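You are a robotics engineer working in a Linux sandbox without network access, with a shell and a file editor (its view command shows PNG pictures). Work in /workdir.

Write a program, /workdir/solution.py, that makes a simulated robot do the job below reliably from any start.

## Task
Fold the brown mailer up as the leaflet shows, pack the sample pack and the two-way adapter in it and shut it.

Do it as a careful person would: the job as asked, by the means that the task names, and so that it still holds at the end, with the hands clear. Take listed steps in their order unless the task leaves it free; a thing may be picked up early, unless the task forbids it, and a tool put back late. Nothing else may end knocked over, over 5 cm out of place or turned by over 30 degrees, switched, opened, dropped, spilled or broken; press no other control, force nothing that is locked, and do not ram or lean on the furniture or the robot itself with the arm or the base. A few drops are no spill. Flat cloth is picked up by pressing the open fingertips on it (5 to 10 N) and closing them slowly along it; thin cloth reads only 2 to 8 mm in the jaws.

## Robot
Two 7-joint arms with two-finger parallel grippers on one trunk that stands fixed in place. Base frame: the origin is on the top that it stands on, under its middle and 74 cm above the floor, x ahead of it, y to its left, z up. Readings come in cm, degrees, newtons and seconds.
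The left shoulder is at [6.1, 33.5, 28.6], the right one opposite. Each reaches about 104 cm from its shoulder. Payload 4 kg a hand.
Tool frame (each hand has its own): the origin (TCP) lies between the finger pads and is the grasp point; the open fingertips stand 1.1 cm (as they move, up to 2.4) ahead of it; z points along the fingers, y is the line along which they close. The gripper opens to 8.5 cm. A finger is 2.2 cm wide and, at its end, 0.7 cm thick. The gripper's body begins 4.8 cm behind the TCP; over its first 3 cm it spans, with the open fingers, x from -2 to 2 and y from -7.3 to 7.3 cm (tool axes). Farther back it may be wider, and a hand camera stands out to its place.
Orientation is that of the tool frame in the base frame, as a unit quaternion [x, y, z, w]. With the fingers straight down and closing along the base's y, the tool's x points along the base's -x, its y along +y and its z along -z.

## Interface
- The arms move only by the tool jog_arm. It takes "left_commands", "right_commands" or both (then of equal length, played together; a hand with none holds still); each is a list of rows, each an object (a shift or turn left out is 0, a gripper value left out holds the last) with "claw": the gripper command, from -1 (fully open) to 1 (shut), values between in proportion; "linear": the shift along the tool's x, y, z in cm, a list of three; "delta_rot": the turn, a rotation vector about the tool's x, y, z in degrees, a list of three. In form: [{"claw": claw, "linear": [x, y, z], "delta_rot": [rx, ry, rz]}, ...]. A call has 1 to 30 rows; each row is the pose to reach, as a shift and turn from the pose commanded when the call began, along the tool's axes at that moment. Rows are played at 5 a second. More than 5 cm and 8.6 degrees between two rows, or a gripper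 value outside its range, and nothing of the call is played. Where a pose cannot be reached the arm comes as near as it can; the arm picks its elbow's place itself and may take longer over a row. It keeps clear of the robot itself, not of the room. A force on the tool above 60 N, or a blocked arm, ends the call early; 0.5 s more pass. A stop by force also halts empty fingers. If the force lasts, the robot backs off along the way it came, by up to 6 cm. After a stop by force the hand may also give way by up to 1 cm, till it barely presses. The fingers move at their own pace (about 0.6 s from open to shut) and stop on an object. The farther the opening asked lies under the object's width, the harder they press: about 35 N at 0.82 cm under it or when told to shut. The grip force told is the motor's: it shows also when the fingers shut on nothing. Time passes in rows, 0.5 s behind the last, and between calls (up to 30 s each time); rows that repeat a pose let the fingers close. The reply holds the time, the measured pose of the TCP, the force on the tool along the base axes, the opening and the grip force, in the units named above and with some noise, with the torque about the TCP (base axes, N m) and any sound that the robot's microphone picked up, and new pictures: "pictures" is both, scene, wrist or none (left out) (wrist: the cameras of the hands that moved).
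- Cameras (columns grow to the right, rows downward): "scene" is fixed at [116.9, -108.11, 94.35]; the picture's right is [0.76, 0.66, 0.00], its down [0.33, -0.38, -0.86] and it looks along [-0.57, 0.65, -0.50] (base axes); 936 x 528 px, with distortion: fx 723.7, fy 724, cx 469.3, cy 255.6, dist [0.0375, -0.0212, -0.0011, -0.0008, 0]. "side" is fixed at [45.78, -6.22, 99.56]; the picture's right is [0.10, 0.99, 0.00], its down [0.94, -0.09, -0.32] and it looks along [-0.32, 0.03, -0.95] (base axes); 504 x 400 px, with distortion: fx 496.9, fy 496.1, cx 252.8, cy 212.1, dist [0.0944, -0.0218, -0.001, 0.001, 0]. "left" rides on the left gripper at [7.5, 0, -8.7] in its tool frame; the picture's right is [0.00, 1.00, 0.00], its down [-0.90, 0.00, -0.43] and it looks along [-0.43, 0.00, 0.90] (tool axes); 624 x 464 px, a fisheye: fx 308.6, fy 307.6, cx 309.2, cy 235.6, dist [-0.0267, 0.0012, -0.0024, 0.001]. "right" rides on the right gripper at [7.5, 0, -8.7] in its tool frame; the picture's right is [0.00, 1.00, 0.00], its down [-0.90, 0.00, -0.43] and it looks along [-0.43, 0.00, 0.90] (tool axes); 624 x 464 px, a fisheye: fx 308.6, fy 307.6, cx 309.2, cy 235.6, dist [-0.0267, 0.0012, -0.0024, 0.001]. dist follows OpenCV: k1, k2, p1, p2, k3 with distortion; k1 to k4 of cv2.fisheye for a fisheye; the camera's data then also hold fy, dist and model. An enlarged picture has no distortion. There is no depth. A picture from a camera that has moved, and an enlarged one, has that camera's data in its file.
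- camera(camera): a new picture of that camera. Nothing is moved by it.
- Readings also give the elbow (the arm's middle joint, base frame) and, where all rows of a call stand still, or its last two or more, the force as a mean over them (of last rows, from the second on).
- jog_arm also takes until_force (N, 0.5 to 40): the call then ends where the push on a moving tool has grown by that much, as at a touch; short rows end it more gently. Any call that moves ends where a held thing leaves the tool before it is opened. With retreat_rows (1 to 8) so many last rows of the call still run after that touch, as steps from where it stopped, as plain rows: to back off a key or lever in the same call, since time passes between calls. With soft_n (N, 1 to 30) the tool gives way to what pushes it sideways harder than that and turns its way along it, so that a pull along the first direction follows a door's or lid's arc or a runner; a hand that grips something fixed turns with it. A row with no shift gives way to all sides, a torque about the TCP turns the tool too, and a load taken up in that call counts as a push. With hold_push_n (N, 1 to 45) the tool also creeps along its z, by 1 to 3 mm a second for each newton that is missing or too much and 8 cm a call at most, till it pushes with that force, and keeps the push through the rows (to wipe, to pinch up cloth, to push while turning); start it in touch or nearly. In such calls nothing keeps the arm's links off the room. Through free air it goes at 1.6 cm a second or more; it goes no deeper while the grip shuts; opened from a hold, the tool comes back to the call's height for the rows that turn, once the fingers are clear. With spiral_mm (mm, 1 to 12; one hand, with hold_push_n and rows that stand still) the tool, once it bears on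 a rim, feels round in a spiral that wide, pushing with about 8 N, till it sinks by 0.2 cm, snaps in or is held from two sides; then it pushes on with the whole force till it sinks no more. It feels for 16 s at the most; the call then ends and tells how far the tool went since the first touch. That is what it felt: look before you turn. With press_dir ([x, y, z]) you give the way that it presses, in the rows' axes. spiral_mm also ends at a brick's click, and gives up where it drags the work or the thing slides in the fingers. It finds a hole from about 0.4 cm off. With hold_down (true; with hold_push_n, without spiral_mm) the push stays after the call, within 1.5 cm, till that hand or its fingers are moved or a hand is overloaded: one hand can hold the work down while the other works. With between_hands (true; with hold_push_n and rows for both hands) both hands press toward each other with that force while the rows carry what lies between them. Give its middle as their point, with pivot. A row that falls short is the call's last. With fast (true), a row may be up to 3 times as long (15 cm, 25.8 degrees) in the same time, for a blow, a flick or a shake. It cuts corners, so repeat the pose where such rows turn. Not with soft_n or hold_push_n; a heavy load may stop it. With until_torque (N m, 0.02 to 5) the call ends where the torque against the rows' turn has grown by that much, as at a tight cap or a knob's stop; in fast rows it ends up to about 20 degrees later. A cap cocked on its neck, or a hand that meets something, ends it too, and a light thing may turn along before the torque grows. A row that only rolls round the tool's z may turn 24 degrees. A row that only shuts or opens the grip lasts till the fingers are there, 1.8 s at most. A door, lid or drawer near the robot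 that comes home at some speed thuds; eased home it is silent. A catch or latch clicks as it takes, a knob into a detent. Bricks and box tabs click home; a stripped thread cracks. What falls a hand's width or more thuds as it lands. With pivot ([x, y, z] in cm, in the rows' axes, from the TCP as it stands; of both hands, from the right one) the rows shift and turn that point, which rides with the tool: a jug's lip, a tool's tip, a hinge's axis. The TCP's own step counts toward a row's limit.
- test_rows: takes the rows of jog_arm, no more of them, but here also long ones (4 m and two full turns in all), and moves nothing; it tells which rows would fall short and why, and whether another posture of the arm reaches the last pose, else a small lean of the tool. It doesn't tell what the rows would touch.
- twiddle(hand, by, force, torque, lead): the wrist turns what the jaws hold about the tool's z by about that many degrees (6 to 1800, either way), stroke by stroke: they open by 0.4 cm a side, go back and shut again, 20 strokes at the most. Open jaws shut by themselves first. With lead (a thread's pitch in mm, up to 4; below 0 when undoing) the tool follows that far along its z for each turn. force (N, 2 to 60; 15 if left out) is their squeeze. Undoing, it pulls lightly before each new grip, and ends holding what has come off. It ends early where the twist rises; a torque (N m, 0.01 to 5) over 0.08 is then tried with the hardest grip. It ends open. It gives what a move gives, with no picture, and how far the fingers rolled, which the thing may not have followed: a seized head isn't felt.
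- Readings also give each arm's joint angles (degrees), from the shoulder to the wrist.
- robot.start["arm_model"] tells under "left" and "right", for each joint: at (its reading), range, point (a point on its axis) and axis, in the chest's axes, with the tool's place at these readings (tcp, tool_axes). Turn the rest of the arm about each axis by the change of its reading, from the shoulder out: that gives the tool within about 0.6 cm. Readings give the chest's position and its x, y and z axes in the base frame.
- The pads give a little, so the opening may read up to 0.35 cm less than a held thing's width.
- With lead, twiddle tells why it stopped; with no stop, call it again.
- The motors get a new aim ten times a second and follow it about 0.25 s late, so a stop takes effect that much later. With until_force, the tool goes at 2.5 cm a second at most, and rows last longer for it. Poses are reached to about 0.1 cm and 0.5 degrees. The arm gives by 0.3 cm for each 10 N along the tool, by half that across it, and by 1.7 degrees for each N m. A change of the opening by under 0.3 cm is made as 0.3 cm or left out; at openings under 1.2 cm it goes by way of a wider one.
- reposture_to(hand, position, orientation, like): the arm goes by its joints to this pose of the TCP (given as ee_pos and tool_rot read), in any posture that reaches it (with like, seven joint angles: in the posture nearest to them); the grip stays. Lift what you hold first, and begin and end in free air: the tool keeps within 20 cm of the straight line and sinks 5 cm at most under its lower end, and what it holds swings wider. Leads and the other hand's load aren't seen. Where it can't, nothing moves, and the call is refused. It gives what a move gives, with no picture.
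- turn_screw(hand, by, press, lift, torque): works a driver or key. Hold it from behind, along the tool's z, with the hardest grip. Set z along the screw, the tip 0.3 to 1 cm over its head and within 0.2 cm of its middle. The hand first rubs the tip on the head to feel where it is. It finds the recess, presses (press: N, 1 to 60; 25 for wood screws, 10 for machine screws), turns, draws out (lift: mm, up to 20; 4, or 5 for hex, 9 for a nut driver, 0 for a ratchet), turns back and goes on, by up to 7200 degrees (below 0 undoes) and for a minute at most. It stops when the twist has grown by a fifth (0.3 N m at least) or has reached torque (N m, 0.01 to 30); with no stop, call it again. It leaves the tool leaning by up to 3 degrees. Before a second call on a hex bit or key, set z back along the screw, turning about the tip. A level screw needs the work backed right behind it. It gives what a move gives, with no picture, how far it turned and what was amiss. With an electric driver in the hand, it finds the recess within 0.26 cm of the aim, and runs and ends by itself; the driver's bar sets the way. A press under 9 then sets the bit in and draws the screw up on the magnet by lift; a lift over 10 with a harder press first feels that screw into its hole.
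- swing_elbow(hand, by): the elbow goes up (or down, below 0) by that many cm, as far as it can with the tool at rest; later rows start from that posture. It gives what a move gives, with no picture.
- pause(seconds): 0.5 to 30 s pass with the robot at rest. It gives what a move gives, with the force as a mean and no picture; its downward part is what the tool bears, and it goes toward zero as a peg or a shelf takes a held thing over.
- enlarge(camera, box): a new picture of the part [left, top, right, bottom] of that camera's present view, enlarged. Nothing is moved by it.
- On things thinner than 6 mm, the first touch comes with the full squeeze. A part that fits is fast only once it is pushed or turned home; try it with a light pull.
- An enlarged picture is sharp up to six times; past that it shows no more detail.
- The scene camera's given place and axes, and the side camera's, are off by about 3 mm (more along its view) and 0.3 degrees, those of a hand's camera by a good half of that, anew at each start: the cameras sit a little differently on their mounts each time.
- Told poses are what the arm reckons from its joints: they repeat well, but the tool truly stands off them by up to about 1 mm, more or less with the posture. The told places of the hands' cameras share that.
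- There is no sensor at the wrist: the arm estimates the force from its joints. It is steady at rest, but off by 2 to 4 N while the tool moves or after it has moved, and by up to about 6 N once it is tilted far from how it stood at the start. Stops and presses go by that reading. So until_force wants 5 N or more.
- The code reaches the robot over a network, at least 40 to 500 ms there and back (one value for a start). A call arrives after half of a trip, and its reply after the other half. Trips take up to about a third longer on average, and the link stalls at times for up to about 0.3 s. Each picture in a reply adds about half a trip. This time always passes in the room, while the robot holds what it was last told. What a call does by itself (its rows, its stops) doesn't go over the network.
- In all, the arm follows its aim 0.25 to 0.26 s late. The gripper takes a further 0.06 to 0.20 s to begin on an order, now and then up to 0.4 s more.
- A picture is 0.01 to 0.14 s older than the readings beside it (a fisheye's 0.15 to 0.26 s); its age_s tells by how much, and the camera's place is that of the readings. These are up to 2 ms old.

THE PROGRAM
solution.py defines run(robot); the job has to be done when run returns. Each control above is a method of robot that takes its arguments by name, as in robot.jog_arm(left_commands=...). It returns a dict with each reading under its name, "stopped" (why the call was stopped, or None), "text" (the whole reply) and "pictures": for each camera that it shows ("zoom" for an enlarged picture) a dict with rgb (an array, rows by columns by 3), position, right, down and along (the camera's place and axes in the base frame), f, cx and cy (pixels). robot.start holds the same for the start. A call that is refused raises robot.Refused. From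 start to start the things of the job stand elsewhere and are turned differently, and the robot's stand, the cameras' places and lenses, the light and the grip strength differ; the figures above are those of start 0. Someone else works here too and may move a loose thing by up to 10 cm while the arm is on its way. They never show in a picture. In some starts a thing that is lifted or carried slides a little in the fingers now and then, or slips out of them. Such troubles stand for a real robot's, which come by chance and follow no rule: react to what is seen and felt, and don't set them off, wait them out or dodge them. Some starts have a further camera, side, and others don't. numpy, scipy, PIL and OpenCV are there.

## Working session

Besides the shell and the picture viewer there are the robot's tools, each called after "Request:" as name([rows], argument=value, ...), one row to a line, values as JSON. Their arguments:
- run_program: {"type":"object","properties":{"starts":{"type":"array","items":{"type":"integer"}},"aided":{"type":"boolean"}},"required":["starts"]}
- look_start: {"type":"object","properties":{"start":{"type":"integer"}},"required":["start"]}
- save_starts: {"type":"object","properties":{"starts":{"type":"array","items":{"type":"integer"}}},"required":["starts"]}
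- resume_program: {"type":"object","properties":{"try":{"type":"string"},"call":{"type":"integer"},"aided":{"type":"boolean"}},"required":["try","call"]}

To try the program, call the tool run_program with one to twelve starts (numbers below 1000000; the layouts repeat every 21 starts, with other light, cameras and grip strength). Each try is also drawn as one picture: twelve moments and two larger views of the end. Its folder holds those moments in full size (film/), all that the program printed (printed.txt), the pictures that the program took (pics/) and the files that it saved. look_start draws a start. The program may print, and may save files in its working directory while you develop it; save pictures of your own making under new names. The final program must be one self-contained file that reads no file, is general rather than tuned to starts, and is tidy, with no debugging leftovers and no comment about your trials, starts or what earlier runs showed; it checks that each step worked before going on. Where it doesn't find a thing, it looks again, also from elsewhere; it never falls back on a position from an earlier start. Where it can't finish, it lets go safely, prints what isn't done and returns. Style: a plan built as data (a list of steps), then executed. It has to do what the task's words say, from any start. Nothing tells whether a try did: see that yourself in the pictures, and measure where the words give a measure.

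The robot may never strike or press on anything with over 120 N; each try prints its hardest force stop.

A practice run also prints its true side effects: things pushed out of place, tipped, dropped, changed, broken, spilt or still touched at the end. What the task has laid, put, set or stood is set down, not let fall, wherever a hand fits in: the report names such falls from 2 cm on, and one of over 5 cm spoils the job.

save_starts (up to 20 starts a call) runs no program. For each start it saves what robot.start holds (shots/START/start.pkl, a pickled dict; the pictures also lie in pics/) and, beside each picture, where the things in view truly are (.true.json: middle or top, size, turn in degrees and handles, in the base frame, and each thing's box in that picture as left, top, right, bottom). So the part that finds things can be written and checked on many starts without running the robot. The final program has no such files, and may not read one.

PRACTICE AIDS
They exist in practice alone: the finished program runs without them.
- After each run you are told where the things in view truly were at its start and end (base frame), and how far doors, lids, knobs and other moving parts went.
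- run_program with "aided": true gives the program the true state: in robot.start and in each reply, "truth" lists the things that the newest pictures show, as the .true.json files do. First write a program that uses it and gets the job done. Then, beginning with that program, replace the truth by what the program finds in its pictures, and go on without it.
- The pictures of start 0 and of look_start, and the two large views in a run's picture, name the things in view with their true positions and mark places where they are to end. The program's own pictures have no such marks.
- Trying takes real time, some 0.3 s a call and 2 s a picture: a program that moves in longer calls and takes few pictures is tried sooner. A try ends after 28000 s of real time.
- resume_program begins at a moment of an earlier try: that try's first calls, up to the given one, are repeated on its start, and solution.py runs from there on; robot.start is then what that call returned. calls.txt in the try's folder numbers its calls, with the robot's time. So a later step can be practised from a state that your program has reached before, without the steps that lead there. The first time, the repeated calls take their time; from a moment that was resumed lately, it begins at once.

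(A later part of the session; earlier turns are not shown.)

View /workdir/pics/a.png

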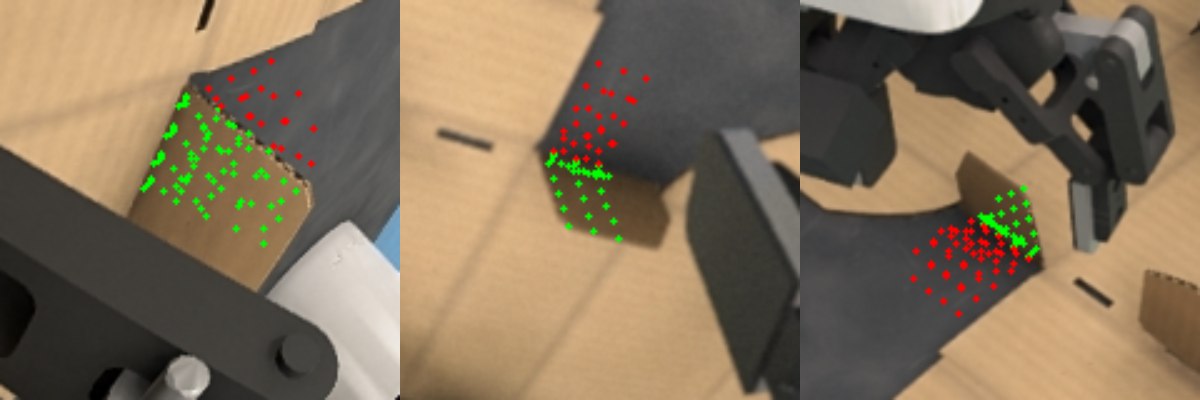

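```bash
cd /workdir && ls && wc -l src/*.py && cat src/e_fold.py
```

```text
build.py
cam.py
cands.pkl
cl.py
colours.pkl
cs.py
e1.py
e2.py
e3.py
e4.py
e5.py
e6.py
ed.py
edge.py
edges.pkl
final_068.py
final_073.py
final_080.py
geo.py
lay.py
lib0.py
lib1.py
lib2.py
lv.py
m.py
mont.py
o1.txt
o2.txt
o3.txt
o4.txt
p58.py
p59.py
p60.py
p70.py
p80.py
p81.py
p82.py
p83.py
pics
runs
shots
sm.py
solution.py
src
src_039
src_044
src_046
src_049
src_053
src_056
src_057
src_058
src_059
src_068
src_069
src_073
src_080
st.py
st_037.py
start0
t1.py
t10.py
t11.py
t12.py
t13.py
t14.py
t15.py
t16.py
t17.py
t18.py
t19.py
t2.py
t20.py
t21.py
t22.py
t23.py
t24.py
t25.py
t26.py
t27.py
t28.py
t3.py
t30.py
t31.py
t32.py
t33.py
t34.py
t4.py
t5.py
t6.py
t7.py
t8.py
t9.py
top.py
tr.py
v_tuck.png
x1.py
x10.py
x2.py
x3.py
x4.py
x5.py
x6.py
x7.py
x8.py
x9.py
xb.py
    89 src/a_head.py
   412 src/b_vis.py
   244 src/c_mot.py
   191 src/d_job.py
   641 src/e_fold.py
   399 src/f_pack.py
   128 src/g_shut.py
    75 src/h_plan.py
   103 src/z_dbg.py
  2282 total

# ---------------------------------------------------------------- folding the walls and ears

# The side walls roll in only if the front and back walls lean neither inward nor far outward.
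NEARLY_UPRIGHT = 88.5


class Flap:
    """Fingertip poses against a flap that lies `length` long in the direction `outward` from its hinge."""

    def __init__(self, box, hand, hinge, outward, length, twist=0.):
        self.box, self.hand, self.length, self.twist = box, hand, length, twist
        self.hinge, self.outward = np.array(hinge), np.array(outward)
        self.half_tip = abs(self.outward @ turn([0, 0, twist])[:2, :2]) @ [.75, 1.1]

    def twisted(self, twist):
        return Flap(self.box, self.hand, self.hinge, self.outward, self.length, twist)

    def push(self, force):
        """How hard a fingertip that feels this force pushes toward the hinge."""
        return (force @ turn([0, 0, self.box["yaw"]]))[:2] @ (self.outward * [self.hand, 1])

    def beside(self, distance, z):
        spot = self.hinge + self.outward * (distance + self.half_tip)
        return within_reach(self.box, self.hand, *spot, z, self.twist)

    def on_edge(self, angle, radius):
        return self.beside(radius * cos(angle), radius * sin(angle) - .05)

    def on_face(self, angle):
        if angle < 90:
            return self.beside((self.length - .25 * cos(angle)) * cos(angle) + .15 * sin(angle),
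                               max(self.length * sin(angle) - 1.15, .1))
        radius = self.length - 1.3
        return self.beside(radius * cos(angle) + .15 * sin(angle), .15 + radius * sin(angle) - .15 * cos(angle))


def catch_edge(job, flap, force):
    """Presses a fingertip against a flat flap's edge. Returns how far from the hinge it aims, unless it rides up."""
    arms, hand, length = job.arms, flap.hand, flap.length
    arms.move({hand: [flap.beside(length + .8, 1), flap.beside(length + .8, -.2)]}, step=.5, dwell=2)
    ground = arms.measured(hand)[2] - arms.aim[hand][2]
    for radius in length - np.arange(.25, 1.2, .15):
        arms.move({hand: flap.beside(radius, -.2)}, step=.5, dwell=1)
        if arms.measured(hand)[2] - arms.aim[hand][2] > ground + .12:
            break
        if flap.push(arms.force(hand)) > force:
            return radius
    arms.move({hand: flap.beside(radius, 1)})
    return None


def lift_flap(job, flap, force, twists):
    """Lifts a flat flap by its edge, with the first twist of the fingertip that bites."""
    arms, hand, length = job.arms, flap.hand, flap.length
    arms.travel({hand: [flap.twisted(twists[0]).beside(length + .8, z) for z in (10, 1)]})
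    for flap in map(flap.twisted, twists):
        radius = catch_edge(job, flap, force)
        if radius:
            break
    require(radius, "the fingertip does not catch the flap's edge")
    arms.move({hand: [flap.on_edge(a, radius) for a in (1, 2, 4, 6, 9, 12, 15, 18, 21, 24, 28, 32, 36, 40, 45, 50)]})
    arms.travel({hand: [flap.on_edge(38, radius), flap.on_edge(26, radius),
                        flap.beside(length + .8, length * sin(24)), flap.beside(length + .8, .6)]})


def crease_flap(job, flap, peak):
    """Pushes a lifted flap far over, so that it springs back to about upright."""
    arms, hand = job.arms, flap.hand
    angles = (18, 26, 34, 42, 50, 60, 70, 80, 90, 100, 110, 120, 128, 135, 142, peak)
    arms.move({hand: [flap.on_face(a) for a in angles]})
    arms.wait(4)
    arms.travel({hand: [flap.on_face(a) for a in (135, 120, 105, 90, 75)] + [raised(flap.on_face(65), 5)]})
    clear(job, hand)


def front_flap(box, hand, x):
    return Flap(box, hand, (x, -5.9), (0, -1), WALL)


def front_grip(job):
    """The hand and the place along the front wall where a fingertip can get at its edge, if any."""
    options = []
    for hand in HANDS:
        for x in (3.5, 4.5, 5.5, 6.5):
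            table_left = job.edge - at(job.box, hand, x, -12.2, 0)[0]
            if not -1.5 < table_left < 1.4:
                strain = cramp(hand, at(job.box, hand, x, -1, 2)) + cramp(-hand, at(job.box, -hand, 5, 2, 0)) * 1.5
                options.append((strain + 5 * x + 10 * (table_left < 2), hand, x))
    return min(options)[1:] if options else None


def push_blank_back(job):
    """Slides the flat blank away from the table's edge by the edges of its side flaps."""
    def both(y, z):
        return {h: within_reach(job.box, h, 18, y, z) for h in HANDS}
    job.arms.travel(both(-8.5, 8))
    job.arms.travel(both(-8.5, 1))
    job.arms.move(both(-8.5, -.1), step=.5)
    job.arms.move(both(-3.2, -.1), step=.6)
    job.arms.move(both(-4.5, 1))
    clear(job, *HANDS)


def raise_front(job):
    job.look()
    if not job.folds.get("front") and not front_grip(job):
        push_blank_back(job)
        job.look()
    hand, x = front_grip(job) or (LEFT, 3.5)
    hold_floor(job, -hand, 8.5 - x, 2, 10)
    if job.folds.get("front", 0) < 15:
        lift_flap(job, front_flap(job.box, hand, x), 11, (0, 5, -5))
    for peak in (159, 163):
        flap = front_flap(job.box, hand, x)
        if job.arms.aim[hand][2] > 5:
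            job.arms.travel({hand: [flap.beside(WALL + 1, 10), flap.beside(WALL + 1, .6)]})
        crease_flap(job, flap, peak)
        angle = job.angle("front", (88, 100, 75, 60, 45, 30, 15, 0))
        if not 15 < angle < 85.5:
            break
    require(angle > 80, "the front wall does not stand")
    clear(job, -hand)


BLANK_BLOCKS = ((22.8, -6.1, 6.1), (14.4, -7, 12), (13.6, 12, 21.5), (10.5, 12, 22.6), (7.8, 12, 29.35))
FINGER_BLOCKS = ((29.5, -1, 3.5), (17.5, 7, 10.5))


def room_around(points, places, blocks=BLANK_BLOCKS):
    """For each place (x, y, yaw) of the blank with its front wall up, how far the points stay from it.

    Each block is half a width in the mailer's x, and a range of its y.
    """
    offsets = points[None, :, :2] - places[:, None, :2]
    c, s = cos(places[:, 2:]), sin(places[:, 2:])
    x, y = abs(offsets[..., 0] * c + offsets[..., 1] * s), offsets[..., 1] * c - offsets[..., 0] * s
    return np.min([np.hypot(np.maximum(x - half, 0), np.maximum(np.maximum(near - y, y - far), 0))
                   for half, near, far in blocks], axis=(0, 2))


def work_route(job, names):
    """Where to fold the rest and the way there past these items, as places (x, y, yaw).

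    The lid has to come out from under the robot's mast, the floor has to stay on the table.
    """
    start = job.box.place
    farthest = min(job.edge - 2, 35)
    goals = np.array([(x, y, yaw) for x in farthest - np.arange(4) for y in np.arange(-18, 19)
                      for yaw in np.arange(66, 115, 3)], float)
    bases = np.array([(0, 0), shoulder(LEFT)[:2], shoulder(RIGHT)[:2]])
    room = room_around(bases, goals)
    cost = 50 * np.maximum(5 - room, 0) + 8 * np.maximum(5.5 - room, 0)
    cost += 5 * np.maximum(goals[:, 0] + 5 * abs(cos(goals[:, 2])) + 1.5 - job.edge, 0)
    cost += .1 * abs(goals[:, 1]) + .005 * (goals[:, 2] - 90) ** 2 + .3 * (farthest - goals[:, 0])
    outlines = [job.items[name].points("rim")[::5] for name in names]
    for outline in outlines:
        cost += 4 * np.maximum(1.2 - room_around(outline, goals, FINGER_BLOCKS), 0)
    for hand in HANDS:
        ear = goals[:, :2] + hand * 14 * heading(goals[:, 2]).T + 9 * heading(goals[:, 2] + 90).T
        cost += .15 * np.maximum(26 - np.linalg.norm(ear - shoulder(hand)[:2], axis=1), 0) ** 2
    goals, cost = goals[np.argsort(cost)[:400]], np.sort(cost)[:400]
    rearmost = min(job.box.points("rim")[:, 0].min(), 0)
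    best = None
    for ahead in ((.5, .5, .5), (.2, .9, .5), (.25, .5, .9), (.3, .9, .9), (.7, .3, .3), (.7, .8, .2), (.7, .2, .8)):
        vias = start + (goals - start) * ahead
        track = np.concatenate([np.linspace(start + 0 * vias, vias, 6)[1:], np.linspace(vias, goals, 6)[1:]])
        behind = (track[..., 0] - 29.35 * sin(track[..., 2]) - 6.5 * abs(cos(track[..., 2]))).min(0)
        total = cost + 3 * np.maximum(rearmost - behind, 0) + .02 * np.ptp(ahead)
        for outline in outlines:
            total += 4 * np.maximum(1.5 - room_around(outline, track.reshape(-1, 3)).reshape(10, -1).min(0), 0)
        i = total.argmin()
        if best is None or total[i] < best[0]:
            best = total[i], [start, vias[i], goals[i]]
    return best[1]


def rolling_place(job, place):
    """Where the side walls are rolled in, if the ears are folded at this place."""
    return np.array(place if abs(place[1]) < 4.5 else (min(job.edge - 2.5, 35), 0, 90))


def room_for_work(job, points, route):
    """How far the points stay from the blank on its route and from the fingers that work round it."""
    places = np.array(route + [rolling_place(job, route[-1])])
    track = np.linspace(places[:-1], places[1:], 6).reshape(-1, 3)
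    return min(room_around(points, track).min(), room_around(points, places[-2:], FINGER_BLOCKS).min())


def carry_blank(job):
    """Slides the blank by its front wall to where both hands can work on it."""
    job.look()
    places = [job.box.at(*place) for place in work_route(job, job.found)]
    lean = 90 - job.box["front"]

    def grip(box, hand, facing, height=3., opening=0.):
        return at(box, hand, 5, -5.9 - height * sin(lean), .15 + height * cos(lean), facing, 0, -lean, opening)

    def strain(option):
        poses = [grip(box, *option) for box in places]
        twist = max(abs(winding(option[0], p)) for p in poses)
        return max(cramp(option[0], p) for p in poses) + 3 * max(twist - 150, 0)

    hand, facing = min([(h, f) for h in HANDS for f in (90, -90)], key=lambda o: strain(o) + 8 * (o[1] < 0))
    job.arms.travel({-hand: shifted(hover(job, -hand), [0, -hand * 8, 4])})
    job.arms.travel({hand: grip(job.box, hand, facing, 11, 4)})
    require(np.linalg.norm(job.look().centre - places[0].centre) < 1, "the mailer has moved")
    job.arms.travel({hand: grip(job.box, hand, facing, 3, 4)})
    pinch(job, hand, grip(job.box, hand, facing), .3, "front wall")
    job.arms.move({hand: [grip(box, hand, facing) for box in places[1:]]}, step=1.5, holding=True)
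    check_pinch(job, hand, .3)
    let_go(job, hand)
    job.box = places[-1]
    clear(job, *HANDS)
    box = job.look()
    require(np.linalg.norm(box.centre - places[-1].centre) < .8 and abs(box["yaw"] - places[-1]["yaw"]) < 2.5,
            "the mailer is not at its work place")
    job.lead = LEFT if box["y"] < -4 else RIGHT


def turn_front_ear(job, hand):
    """Pushes a front ear far round, so that it springs back to about square."""
    arms, box = job.arms, job.box

    def on_ear(angle, z=2.1):
        facing = np.clip(angle, 0, 90)
        off = .15 + .75 * abs(sin(angle - facing)) + 1.1 * abs(cos(angle - facing))
        return within_reach(box, hand, 9 + 3.7 * cos(angle) + off * sin(angle),
                            -6.2 + 3.7 * sin(angle) - off * cos(angle), z, facing)

    arms.travel({hand: [within_reach(box, hand, 12.2, -11.5, z) for z in (12, 2.1)]})
    arms.move({hand: [on_ear(a) for a in (-26, -13, 0, 13, 26, 39, 52, 65, 78, 91, 104, 117, 130, 138, 146)]})
    arms.wait(4)
    arms.travel({hand: [on_ear(a) for a in (125, 105, 85, 70)] + [on_ear(70, 10)]})
    clear(job, hand)
    require(job.angle(("front ear", hand), (86, 60, 40, 20, 0, -20)) > 50, "the front ear is not folded in")


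def fold_front_ear(job, hand):
    hold_floor(job, -hand)
    turn_front_ear(job, hand)


def stand_back_ear(job, hand, side):
    """This hand stands up the back ear of that side of the mailer, which lies on the hand's own side."""
    flap = Flap(head_on(job.box), hand, (9, 8.6 * hand * side), (1, 0), 5.4)
    lift_flap(job, flap, 8.5, (-6, 4, -15, -30))
    crease_flap(job, flap, 149)
    require(job.angle(("back ear", side), (86, 60, 40, 20, 0)) > 65, "the back ear does not stand")


def fold_back_ear(job, hand):
    if job.folds.get(("back ear", hand), 0) <= 65:
        hold_floor(job, -hand)
        stand_back_ear(job, hand, hand)


def raise_handle(job, hand):
    """Stands a back ear up as a handle, if the blank has to be turned round."""
    if job.backdrop:
        hold_floor(job, -hand, 5.5, -16)
        stand_back_ear(job, hand, -hand)
        clear(job, -hand)


def turn_round(job, hand):
    """Turns a blank by its handle until the lid points to the robot. The handle passes on the far side."""
    if not job.backdrop or abs(job.look()["yaw"] - 90) < 15:
        return
    arms, box = job.arms, job.box
    sweep = -hand * (hand * (box["yaw"] - 90) % 360)
    hub, end = np.array([job.backdrop - 27.5, -2 * hand]), box.at(job.backdrop - 18.5, -4 * hand, box["yaw"] + sweep)
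    places = [box] + [box.at(*(hub - 5 * heading(yaw + 90)), yaw)
                      for yaw in box["yaw"] + sweep * np.linspace(0, 1, 13)[1:-2]] + [end]
    grips = np.array([at(place, -hand, 9.15, 8.6, 2.4) for place in places])
    grips[:, 3] -= 180 * round(np.mean([winding(hand, p) for p in grips]) / 180)
    arms.travel({-hand: pose(32, -36 * hand, 20, -70 * hand, opening=8.5)})
    arms.travel({hand: opened(raised(grips[0], 9), 4)})
    require(np.linalg.norm(job.look().centre - box.centre) < 1, "the mailer has moved")
    arms.travel({hand: opened(grips[0], 4)})
    pinch(job, hand, grips[0], .3, "handle")
    try:
        arms.move({hand: list(grips)}, step=1.5, holding=True)
    finally:
        job.box = places[abs(grips[:, 3] - arms.aim[hand][3]).argmin()]
        job.box = job.box.varied({"yaw": wrap(job.box["yaw"] - 90) + 90})
    let_go(job, hand)
    clear(job, *HANDS)
    require(abs(job.look()["yaw"] - 90) < 15, "the mailer has not turned with the hand")


def true_front(job, hand):
    """Sets the front wall just short of upright, where the side walls roll in past its ears."""
    if job.holds[-hand] != "back ear":
        hold_floor(job, -hand)
    for extra in (0, 2, 6, None):
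        angle = job.angle("front", (86,))
        if 85.5 < angle < 90.5 or extra is None:
            break
        flap = front_flap(job.box, hand, 5)
        if angle < 88:
            start, end = flap.beside(3.5, 4.5), flap.on_face(88 + extra)
        else:
            start, end = flap.beside(-4.5, 4.5), flap.beside(-2.35 + WALL * cos(88 - extra), 4.5)
        job.arms.travel({hand: [raised(start, 7), start]})
        job.arms.move({hand: end}, step=.6, dwell=2)
        job.arms.travel({hand: start})
        clear(job, hand)
    require(83.5 < angle < 92.5, "the front wall does not stay upright")


def on_back_ear(box, hand, angle, slant, opening=0., away=0.):
    """The pinch on a back ear when the back wall is raised by `angle`."""
    p = at(box, hand, 9.05, 5.9 + 3.6 * cos(angle) - 3.1 * sin(angle), .15 + 3.6 * sin(angle) + 3.1 * cos(angle),
           0, 0, 90 - angle - slant, opening)
    return withdrawn(p, away - 1.6)


def take_back_ear(job, hand, start, end, slant):
    """Pinches a back ear so that the arm can swing the back wall from `start` to `end`."""
    arms, box = job.arms, job.box
    angles = np.linspace(start, end, 8)
    while slant + end < 155 and max(cramp(hand, on_back_ear(box, hand, a, slant)) for a in angles) > 0:
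        slant += 2
    above = on_back_ear(box, hand, start, slant, 3.5, 8)
    arms.travel({hand: [raised(above, 2), above]})
    arms.move({hand: on_back_ear(box, hand, start, slant, 3.5)})
    pinch(job, hand, on_back_ear(box, hand, start, slant), .3, "back ear")


def swing_back_wall(job, hand, goal, tolerance):
    """Turns the hand that holds a back ear about the back wall's hinge until the wall stands at the goal."""
    arms = job.arms
    job.folds["back"] = job.box["back"]
    for _ in range(3):
        way = goal - job.folds["back"]
        if abs(way) < tolerance:
            break
        hinge, axis = at(job.box, hand, 0, 5.9, .15)[:3], np.r_[heading(job.box["yaw"]), 0]
        angles = np.linspace(0, way, 2 + int(abs(way) / 6))[1:]
        arms.move({hand: [swung(arms.aim[hand], hinge, angle * axis) for angle in angles]})
        check_pinch(job, hand, .3)
        if abs(job.angle("back", (goal, goal - 10, goal - 25, goal - 45)) - goal) > 12:
            break
    if abs(job.folds["back"] - goal) > 6:
        let_go(job, hand)
        raise Failed("the back wall does not follow the hand")


def glance_at_back_wall(job):
    """About how steeply the back wall stands."""
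    choices = [{"back": angle} for angle in (job.box["back"], 88, 70, 55, 40, 25, 10)]
    return likeliest(job.box, job.eyes.views(), choices, job.box.branch("back"))["back"]


def raise_back(job, hand):
    """Raises the back wall hand over hand. The other hand is left holding it upright."""
    def back_angle():
        return job.angle("back", (job.folds["back"], *range(0, 91, 10)))

    if "back ear" not in job.holds.values():
        job.folds["back"] = glance_at_back_wall(job) if "back" in job.folds else 0
        hold_floor(job, -hand)
        angle = back_angle()
        if angle < 48:
            take_back_ear(job, hand, angle, 52, 75)
            swing_back_wall(job, hand, 52, 2.5)
    if job.holds[-hand] != "back ear":
        clear(job, -hand)
        angle = back_angle()
        take_back_ear(job, -hand, angle, 91, 38 + max(51 - angle, 0))
    if job.holds[hand] == "back ear":
        let_go(job, hand, 3, 8)
    if not job.holds[hand]:
        press_floor(job, hand, 3, 0, 8, 25)
    swing_back_wall(job, -hand, NEARLY_UPRIGHT, 1.3)
    clear(job, hand)
    job.folds["lid"] = 0


def keep_back_up(job, hand):
    """Raises the back wall anew if it has slipped from the other hand."""
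    if job.holds[-hand] != "back ear" or glance_at_back_wall(job) < 78:
        for h in HANDS:
            if job.holds[h] == "back ear":
                let_go(job, h)
        clear(job, *HANDS)
        raise_back(job, hand)


def is_at(box, x, y, yaw):
    return np.linalg.norm(box.centre - (x, y)) < 1.5 and abs(box["yaw"] - yaw) < 4


def slide_held(job, x, y, yaw):
    """Slides the mailer to a place with the hands that hold it."""
    box, arms = job.box, job.arms
    shift, twist = np.array([x - box["x"], y - box["y"], 0]), np.array([0, 0, yaw - box["yaw"]])
    paths, widths = {}, {hand: arms.width(hand) for hand in HANDS if job.holds[hand]}
    for hand in HANDS:
        if hand in widths:
            poses = [shifted(swung(arms.aim[hand], np.r_[box.centre, 0], share * twist), share * shift)
                     for share in np.linspace(0, 1, 5)]
            paths[hand] = [raised(p, .2) for p in poses] + poses[-1:]
        elif shift[1] * hand > 0:
            arms.travel({hand: shifted(hover(job, hand), shift * [0, 1, 0])})
    arms.move(paths, step=1.5, holding=True)
    job.box = box.at(x, y, yaw)
    for hand, width in widths.items():
        check_pinch(job, hand, width)


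def centre_box(job, hand):
    """Slides the mailer by both back ears to where the side walls are rolled in. This hand then lets go."""
    keep_back_up(job, hand)
    box = job.look()
    place = rolling_place(job, box.place)
    if not is_at(box, *place):
        for h in HANDS:
            if not job.holds[h]:
                take_back_ear(job, h, box["back"], box["back"], 38)
        slide_held(job, *place)
        require(is_at(job.look(), *place), "the mailer is not where it was slid")
    if job.holds[hand]:
        let_go(job, hand, 2.5)
        clear(job, hand)


# ---------------------------------------------------------------- rolling the side walls

DRAW_RADIUS = 4.2
SEATED_RIDGE = 5.82
SIDE_STATES = {"shut": (90, 90, 90), "flat": (0, 0, 0), "creased": (52, 45, 65), "lifted": (22, 0, 0),
               "raised": (50, 2, 2), "bent": (50, 40, 5)}


def astride(box, hand, x, z, opening=0., lean=0., y=1.5):
    """A pose at a side wall, by the inner fingertip's inner corner (x, z), leaning outward by `lean`."""
    half = opening / 2 + .75
    p = within_reach(box, hand, x + half * cos(lean), y, z - half * sin(lean), lean_y=-12, opening=opening)
    p[4:6] += hand * lean * heading(box["yaw"])
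    return p


def on_wall(box, hand, x, z, opening=0.):
    return within_reach(box, hand, x, 0, z, lean_y=-12, opening=opening)


def reach_beside(job, hand):
    """Brings a fingertip down to the table beside a side flap. An item that it meets there is pushed aside."""
    arms, goal = job.arms, astride(job.box, hand, 24, 1.3, lean=45)
    arms.travel({hand: [astride(job.box, hand, 25, 12, lean=45), raised(goal, 3)]})
    if not arms.move({hand: goal}, step=.5, until_force=12) and arms.aim[hand][2] > goal[2] + .6:
        clear(job, hand)
        views, here = job.eyes.views(), [job.box.place] * 2
        for name in list(job.found):
            item = job.sight(name, views, job.items[name].centre)
            if item and is_beside(job, hand, item) and room_for_work(job, item.points("rim"), here) < .8:
                push_out(job, name, lambda spot: room_for_work(job, spot[None], here) + 3)
        raise Failed("something lies beside the side flap")


def under_flap(box, hand, angle, radius=11.6, lean=45.):
    return astride(box, hand, 9.33 + radius * cos(angle), .15 + radius * sin(angle), lean=lean)


def get_under_flap(job, hand):
    """The holding hand tips the mailer, so that this hand's fingertip gets under the flat side flap."""
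    arms, box, holder = job.arms, job.box, -hand
    level, width, pivot = arms.aim[holder], arms.width(holder), at(box, holder, 9.33, 0, 0)[:3]
    tipped = [swung(level, pivot, hand * angle * np.r_[front_of(box), 0]) for angle in (2, 4, 6.5)]
    try:
        arms.move({holder: tipped}, dwell=1)
        check_pinch(job, holder, width)
        require(arms.move({hand: astride(box, hand, 20.9, 1.3, lean=45)}, step=1, until_force=8),
                "the side flap has not come up")
        arms.move({holder: tipped[1::-1] + [level], hand: [under_flap(box, hand, a) for a in (8, 11, 14)]})
        check_pinch(job, holder, width)
        require(job.holds[holder] != "back ear" or glance_at_back_wall(job) > 78, "the back wall has slipped")
    except Failed:
        arms.move({hand: astride(box, hand, 24.5, 1.5, lean=45)}, step=1)
        arms.move({holder: level}, step=.5, until_force=15)
        let_go(job, holder)
        raise
    arms.press(holder, 12)


def raise_side(job, hand, flat):
    """Pushes a side flap upright."""
    reach_beside(job, hand)
    if flat:
        get_under_flap(job, hand)
    path = ((14, 11.6, 45), (24, 11.6, 45), (35, 11.5, 45), (45, 11.2, 45), (55, 10.7, 42), (65, 10.2, 36),
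            (75, 9.8, 30), (83, 9.5, 25), (89, 9.3, 20))
    job.arms.move({hand: [under_flap(job.box, hand, *k) for k in path]}, step=1.2)


def bend_over(job, hand):
    """Bends the flap over the upright outer wall and spreads the fingers across it."""
    def over(angle, distance, lean, opening=0.):
        return astride(job.box, hand, 9.33 + distance * cos(angle), 6.45 + distance * sin(angle), opening, lean)

    path = (100, 3, 15), (115, 2.8, 12), (130, 3, 9), (145, 3.8, 6), (158, 4.8, 3), (168, DRAW_RADIUS + 1.45, 0)
    job.arms.move({hand: [over(*k) for k in path]}, step=.6)
    job.arms.move({hand: over(168, DRAW_RADIUS + 1.45, 0, DRAW_RADIUS + 1.8)}, step=.5, dwell=1)


def gather_side(job, hand):
    """Pushes a creased side wall that stands half open upright, with the fingers spread across it."""
    def by_outer_finger(x, z, opening, lean):
        return astride(job.box, hand, x - (opening + .75) * cos(lean), z + (opening + .75) * sin(lean), opening, lean)

    job.arms.travel({hand: [by_outer_finger(19, 12, 8, 45), by_outer_finger(15, 3, 8, 45)]})
    path = (9.6, 3, 8, 45), (9.6, 3.6, 7, 32), (9.6, 4.3, 6, 18), (9.7, 4.8, 5.6, 6)
    job.arms.move({hand: [by_outer_finger(*k) for k in path]}, step=.8)


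def squeezing(box, hand, x, z, opening, lean=0.):
    half = opening / 2 + .75
    return astride(box, hand, x - half * cos(lean), z + half * sin(lean), opening, lean)


def squeeze_side(job, hand, first):
    """Draws the inner wall down from the angle `first` and squeezes it against the ears."""
    arms, box = job.arms, job.box

    def drawing(angle, outer, lean):
        x = 8.67 - DRAW_RADIUS * cos(angle) - .15 * sin(angle)
        z = 6.33 - DRAW_RADIUS * sin(angle) + .15 * cos(angle)
        return astride(box, hand, x - .75 * cos(lean), z + .75 * sin(lean), outer - x - 3.7 * sin(lean), lean)

    job.holds[hand] = "side flap"
    for part in (((2, 10.5, 0), (13, 10.4, 0)), ((24, 10.2, 0), (36, 9.9, -4)), ((46, 9.7, -8), (56, 9.6, -10)),
                 ((63, 9.55, -10),)):
        if part[0][0] >= first:
            arms.move({hand: [drawing(*k) for k in part]}, step=.5)
    for x, opening, lean in ((8.75, 1.9, -8), (8.85, 1.3, -6), (8.95, .7, -3), (9, 0, 0), (8.95, 0, 3), (9, 0, 0)):
        arms.move({hand: squeezing(box, hand, x, 2.85, opening, lean)}, step=.5, dwell=1)
    check_pinch(job, hand, 1)


def seat_tabs(job, hand):
    """Drags the pinched inner wall down into the floor's slots and presses on the ridge. Returns the ridge's height."""
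    arms, box = job.arms, job.box
    pinched, top = arms.aim[hand], arms.measured(hand)[2]
    for depth in (1, 1.3, 1.6, 1.9, 2.2):
        arms.move({hand: raised(pinched, -depth)}, step=.4, dwell=1)
        if top - arms.measured(hand)[2] > .35:
            break
    slack = raised(pinched, arms.measured(hand)[2] - pinched[2] - .2)
    arms.move({hand: slack}, step=.5)
    for opening in (1.3, 2.6):
        arms.move({hand: opened(slack, opening)}, step=.5, dwell=1)
    job.holds[hand] = None
    arms.travel({hand: [on_wall(box, hand, 9, 8, 2.6), on_wall(box, hand, 8.35, 8)]})
    arms.move({hand: on_wall(box, hand, 8.35, 7)}, dwell=2)
    arms.press(hand, 25, rows=6)
    height = 7 + arms.aim[hand][2] - on_wall(box, hand, 8.35, 7)[2]
    arms.rise(hand, 1.5)
    clear(job, hand)
    return height


def side_state(job, hand):
    """Looks how far a side has been folded."""
    keys = [(part, hand) for part in ("outer", "ridge", "inner")]
    choices = [dict(zip(keys, angles)) for angles in SIDE_STATES.values()]
    job.views = job.eyes.views()
    box = likeliest(job.box.varied(job.folds), job.views, choices, keys)
    job.folds.update({key: box[key] for key in keys})
    job.look()
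    return list(SIDE_STATES)[choices.index({key: box[key] for key in keys})]


def roll_side(job, hand):
    """Folds a side wall up and over the ears and presses its tabs into the floor's slots."""
    if hand == job.lead:
        keep_back_up(job, hand)
    else:
        take_wall(job, -hand)
    state, clicks = side_state(job, hand), job.arms.clicks
    if state != "shut" and job.holds[-hand] == "back ear":
        swing_back_wall(job, -hand, NEARLY_UPRIGHT, 1.8)
        if not 84 < job.box["front"] < 92:
            true_front(job, hand)
    if state == "shut":
        pinch_wall(job, hand, "side flap")
    elif state == "creased":
        gather_side(job, hand)
        squeeze_side(job, hand, 24)
    else:
        if job.angle(("front ear", hand), (86, 75, 60, 40)) < 78:
            turn_front_ear(job, hand)
        raise_side(job, hand, state == "flat")
        bend_over(job, hand)
        squeeze_side(job, hand, 0)
    height = seat_tabs(job, hand)
    require(side_state(job, hand) == "shut", "the side wall has sprung open")
    require(job.arms.clicks > clicks or abs(height - SEATED_RIDGE) < .22, "the tabs are not in their slots")
    job.folds.update({"front": 89, "back": 89})


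def pinch_wall(job, hand, what):
    arms, box = job.arms, job.box
    arms.travel({hand: [on_wall(box, hand, 8.9, 12, 3), on_wall(box, hand, 8.9, 8.5, 3)]})
    arms.move({hand: on_wall(box, hand, 8.9, 2.8, 3)})
    pinch(job, hand, on_wall(box, hand, 9, 2.8), 1, what)


def take_wall(job, hand):
    """This hand takes the mailer by its finished side wall and the other lets go."""
    if not job.holds[hand]:
        job.look()
        pinch_wall(job, hand, "side wall")
    if job.holds[-hand]:
        let_go(job, -hand)
        clear(job, -hand)


def packing_place(job):
    return min(job.edge - 6.5, 30), job.aside, 90


def set_box_back(job, hand):
    """Slides the box wholly onto the table."""
    take_wall(job, hand)
    job.arms.rise(hand, .3)
    job.look()
    slide_held(job, *packing_place(job))
    let_go(job, hand)
    clear(job, *HANDS)
    require(is_at(job.look(), *packing_place(job)), "the box is not where it was slid")


def check_open_box(job):
    """Looks at the open box and slides it back to its place if it has been moved. Returns the lid's gape."""
    gape = gape_of(job, 91, 80, 70, 60, 45, 30)
    if any(job.holds.values()) or gape > 80 and not is_at(job.box, *packing_place(job)):
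        set_box_back(job, job.lead)
    return gape
```

```bash
cd /workdir && cat src/d_job.py && cat t34.py
```

```text
# ---------------------------------------------------------------- what is known of the job

WALL, FLOOR_TOP, ITEM_TOP = 6.3, .3, 1.9
ROOM_BEFORE_LEAFLET = 14
PLACE_DOUBTS = {"x": 1.5, "y": 1.5, "yaw": 5}


def looks_of(block):
    """The block as a whole and, as its sides may lie in deep shade, its top alone."""
    top = copy.copy(block)
    top.parts = {"body": Part(block.parts["body"].corners, ITEM_TOP, ITEM_TOP - .2)}
    return block, top


class Job:
    def __init__(self, robot):
        self.arms = Arms(robot)
        self.eyes = Eyes(robot, self.arms)
        self.box = Thing("mailer", mailer_parts(), is_card)
        self.items = {
            "sample pack": Thing("sample pack", {"body": Part(rectangle(-4.5, 4.5, -2.5, 2.5), ITEM_TOP)}, is_blue),
            "adapter": Thing("adapter", {"body": Part(rectangle(-2.7, 2.7, -2, 2), ITEM_TOP)}, is_white)}
        self.found = set()
        self.folds = {}
        self.holds = dict.fromkeys(HANDS)
        self.edge = self.table_end = np.inf
        self.backdrop = None
        self.lead = RIGHT
        self.aside = 0
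        self.halves_taken = []
        self.views, self.overview = [], []

    def fitted(self, guess, **changes):
        doubts = {**PLACE_DOUBTS, **dict.fromkeys(self.folds, 4)}
        return fit(guess, self.views, doubts, **changes)

    def look(self):
        """Finds the mailer anew, folded as far as the job has come."""
        self.views = self.eyes.views()
        guess = self.box.varied(self.folds)
        box = self.fitted(guess)
        if support(box, self.views) < .6:
            around = [(c - 15, c + 15) for c in guess.centre]
            others = search(guess, self.views, *around, guess["yaw"] + np.arange(-48, 49, 4), keep=2)
            box = max([box] + [self.fitted(other) for other in others], key=lambda b: support(b, self.views))
        require(support(box, self.views) > .35, "the mailer does not look as it should")
        self.box = box
        return box

    def angle(self, key, choices):
        """Looks how far a hinge is folded. The expected angle comes first among the choices."""
        self.folds[key] = choices[0]
        self.look()
        box = likeliest(self.box, self.views, [{key: a} for a in choices], self.box.branch(key))
        self.folds[key] = box[key]
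        self.box = self.fitted(box)
        self.folds[key] = self.box[key]
        return self.box[key]

    def sight(self, name, views, near=None, least=.72):
        """Looks for an item in the views, near a place or all over the table."""
        views = [view.past(self.box) for view in views]
        known = self.items[name].varied({"z": 0, "pitch": 0})
        spans = [(-8, self.table_end + 1), (-56, 56)] if near is None else [(c - 13, c + 13) for c in near]
        guesses = search(known, views, *spans, np.arange(0, 180, 10), True, 8 if near is None else 3)
        items = [fit(shape, views, {"x": 2, "y": 2, "yaw": 20}, reaches=(1.2, .8, .5, .4, .3))
                 for guess in [known] * (name in self.found) + guesses for shape in looks_of(guess)]
        credits = [credit(item, views) + .2 * (name in self.found and np.linalg.norm(item.centre - known.centre) < 1)
                   for item in items]
        if max(credits) < least:
            return None
        self.items[name] = known.varied(items[np.argmax(credits)].state)
        self.found.add(name)
        return self.items[name]


def at(box, hand, x, y, z, facing=0., lean_x=0., lean_y=0., opening=0.):
    """A pose given in the mailer's frame, mirrored for the right hand."""
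    rotation = turn([0, 0, box["yaw"]])[:2, :2]
    return pose(*(box.centre + rotation @ [hand * x, y]), z, box["yaw"] - 90 + hand * facing,
                rotation @ [hand * lean_x, lean_y], opening)


def head_on(box):
    """The mailer's frame, turned half round if the lid points away from the robot."""
    return box.varied({"yaw": box["yaw"] % 180})


def front_of(box):
    return heading(box["yaw"] - 90)


def within_reach(box, hand, *place, **hand_pose):
    """As `at`, leaning toward the mailer's front as far as the arm needs, with z at the lowest corner."""
    return by_corner(eased(hand, at(box, hand, *place, **hand_pose), front_of(box)))


def hover(job, hand):
    return pose(max(job.box["x"] + 2, 30), job.box["y"] + 18 * hand, 17, 70 * hand, opening=8.5)


def clear(job, *hands):
    """Lifts empty hands off the work, to where their cameras see it."""
    arms, paths = job.arms, {}
    for hand in hands:
        if job.holds[hand] == "press":
            arms.rise(hand, 3)
        job.holds[hand] = None
        paths[hand] = [raised(arms.aim[hand], max(12 - arms.aim[hand][2], 0)), hover(job, hand)]
    arms.travel(paths)


def press_floor(job, hand, x, y, lean, force):
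    def spot():
        return within_reach(head_on(job.box), hand, x, y, FLOOR_TOP + .3, lean_x=lean)
    job.arms.travel({hand: [raised(job.arms.aim[hand], max(12 - job.arms.aim[hand][2], 0)), raised(spot(), 11)]})
    job.look()
    job.arms.travel({hand: [raised(spot(), 11), spot()]})
    job.holds[hand] = "press"
    job.arms.press(hand, force)
    job.look()
    if np.linalg.norm((spot() - job.arms.aim[hand])[:2]) > 1.5:
        clear(job, hand)
        raise Failed("the mailer has moved")


def hold_floor(job, hand, x=4.2, y=1.2, lean=13.):
    """This hand holds the floor down, the other is free, and the mailer's place is fresh."""
    if job.holds[-hand]:
        clear(job, -hand)
    if job.holds[hand] == "press":
        job.look()
    else:
        press_floor(job, hand, x, y, lean, 40)


def pinch(job, hand, p, thickness, what):
    job.holds[hand] = what
    job.arms.move({hand: opened(p, 0)}, step=.5, dwell=2)
    check_pinch(job, hand, thickness)


def check_pinch(job, hand, thickness):
    require(-.2 < job.arms.width(hand) - thickness < .4, f"the {job.holds[hand]} is not between the fingers")


def let_go(job, hand, opening=3., distance=7.):
    arms = job.arms
    arms.move({hand: opened(arms.aim[hand], opening)}, step=.5, dwell=1)
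    job.holds[hand] = None
    arms.travel({hand: withdrawn(arms.aim[hand], distance)})


# ---------------------------------------------------------------- finding everything

def table_end(views, y):
    """How far ahead of the robot the bare table ends."""
    xs = np.arange(12, 70, .2)
    points = lifted(grid(xs, y + np.arange(-25, 26)), 0)
    table, other = evidence(views, is_table, points)
    card = evidence(views, is_card, points)[0]
    return xs[np.cumsum((table - other + card).reshape(len(xs), -1).sum(1)).argmax()]


def survey(job):
    """Looks from several sides, with the flat blank as the cameras' calibration target.

    The lid points to the leaflet. Where that is ahead, the work is kept short of it as of a table's edge.
    """
    arms, eyes = job.arms, job.eyes
    everywhere = (-5, 55), (-40, 40), np.arange(-180, 180, 4)
    middle = search(job.box, eyes.views(), *everywhere, ring=True)[0]["y"] / 2
    eyes.forget()
    views = []
    for facing, apart in ((-90, 18), (0, 24), (90, 14)):
        arms.travel({h: pose(33, middle + h * apart, 24, h * facing, opening=8.5) for h in HANDS})
        views += eyes.views(eyes.cameras if facing >= 0 else HAND_NAME.values())
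    eyes.balance(views)
    box = search(job.box, views, *everywhere, ring=True)[0]
    box = fit(box, views, {"x": 3, "y": 3, "yaw": 8}, eyes.mounts, reaches=(2, 1.5, 1, .7, .4, .3, .3))
    require(min(support(box, views[:2]), support(box, views[-4:])) > .6, "the flat mailer is not found")
    job.box, job.overview = box.varied({"yaw": wrap(box["yaw"] - 90) + 90}), views
    job.edge = job.table_end = table_end(views, box["y"])
    if sin(box["yaw"]) < 0:
        job.backdrop, job.edge = job.table_end, job.table_end - ROOM_BEFORE_LEAFLET
        job.lead = RIGHT if box["y"] > 0 else LEFT
    for name in job.items:
        job.sight(name, views)
    clear(job, *HANDS)

from t25 import *
import json
from PIL import Image
d,views,box=load(sorted(glob.glob('runs/082_start4204/look*.pkl'))[-1])
key=('back ear',-1)
def scores(thing,views,choices,keys):
    options = [thing.varied(choice) for choice in choices]
    points = np.concatenate([option.points("face", keys) for option in options])
    for view in views:
        seen = points[view.sees(points)]
        if len(seen):
            match = 2 * view.colours(seen)[:,0]*0+2*thing.colour(view.colours(seen)) - 1
            print(view.name,len(seen),np.round([match @ option.hit(view.origin, seen) for option in options],1))
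ch=[{key:a} for a in (86,60,40,20,0)]
scores(box,views,ch,[key])
vs=[]
for v,n in zip(views,(217,218,219)):
    f='runs/081_start4204/pics/%d_%s'%(n,v.name);p=json.load(open(f+'.json'));p={k:np.array(x) if isinstance(x,list) else x for k,x in p.items()};p['rgb']=np.array(Image.open(f+'.png').convert('RGB'))
    vs.append(View(v.name,p,d['mounts'][v.name],d['gains'][v.name],v.balls))
b=fit(box,vs,{**PLACE_DOUBTS,**dict.fromkeys(d['folds'],4)});print(b.place,b[key],support(b,vs))
scores(b,vs,ch,[key])
ims=[]
for v in vs:
    im=np.uint8(np.clip(v.rgb,0,255)).copy()
    P=np.concatenate([b.varied(c).points('face',[key]) for c in ch]);P=P[v.sees(P)]
    if len(P):
        m=b.colour(v.colours(P))
        for u,w,k in zip(*v.pixels(P),m): cv2.circle(im,(int(u),int(w)),1,(0,255,0) if k>.5 else (255,0,0),-1)
    u,w=v.pixels(b.points('face',[key]).mean(0)[None]);u,w=int(np.clip(u[0],80,im.shape[1]-80)),int(np.clip(w[0],80,im.shape[0]-80))
    ims.append(cv2.resize(im[w-80:w+80,u-80:u+80],(400,400)))
Image.fromarray(np.hstack(ims)).save('pics/a.png')
```

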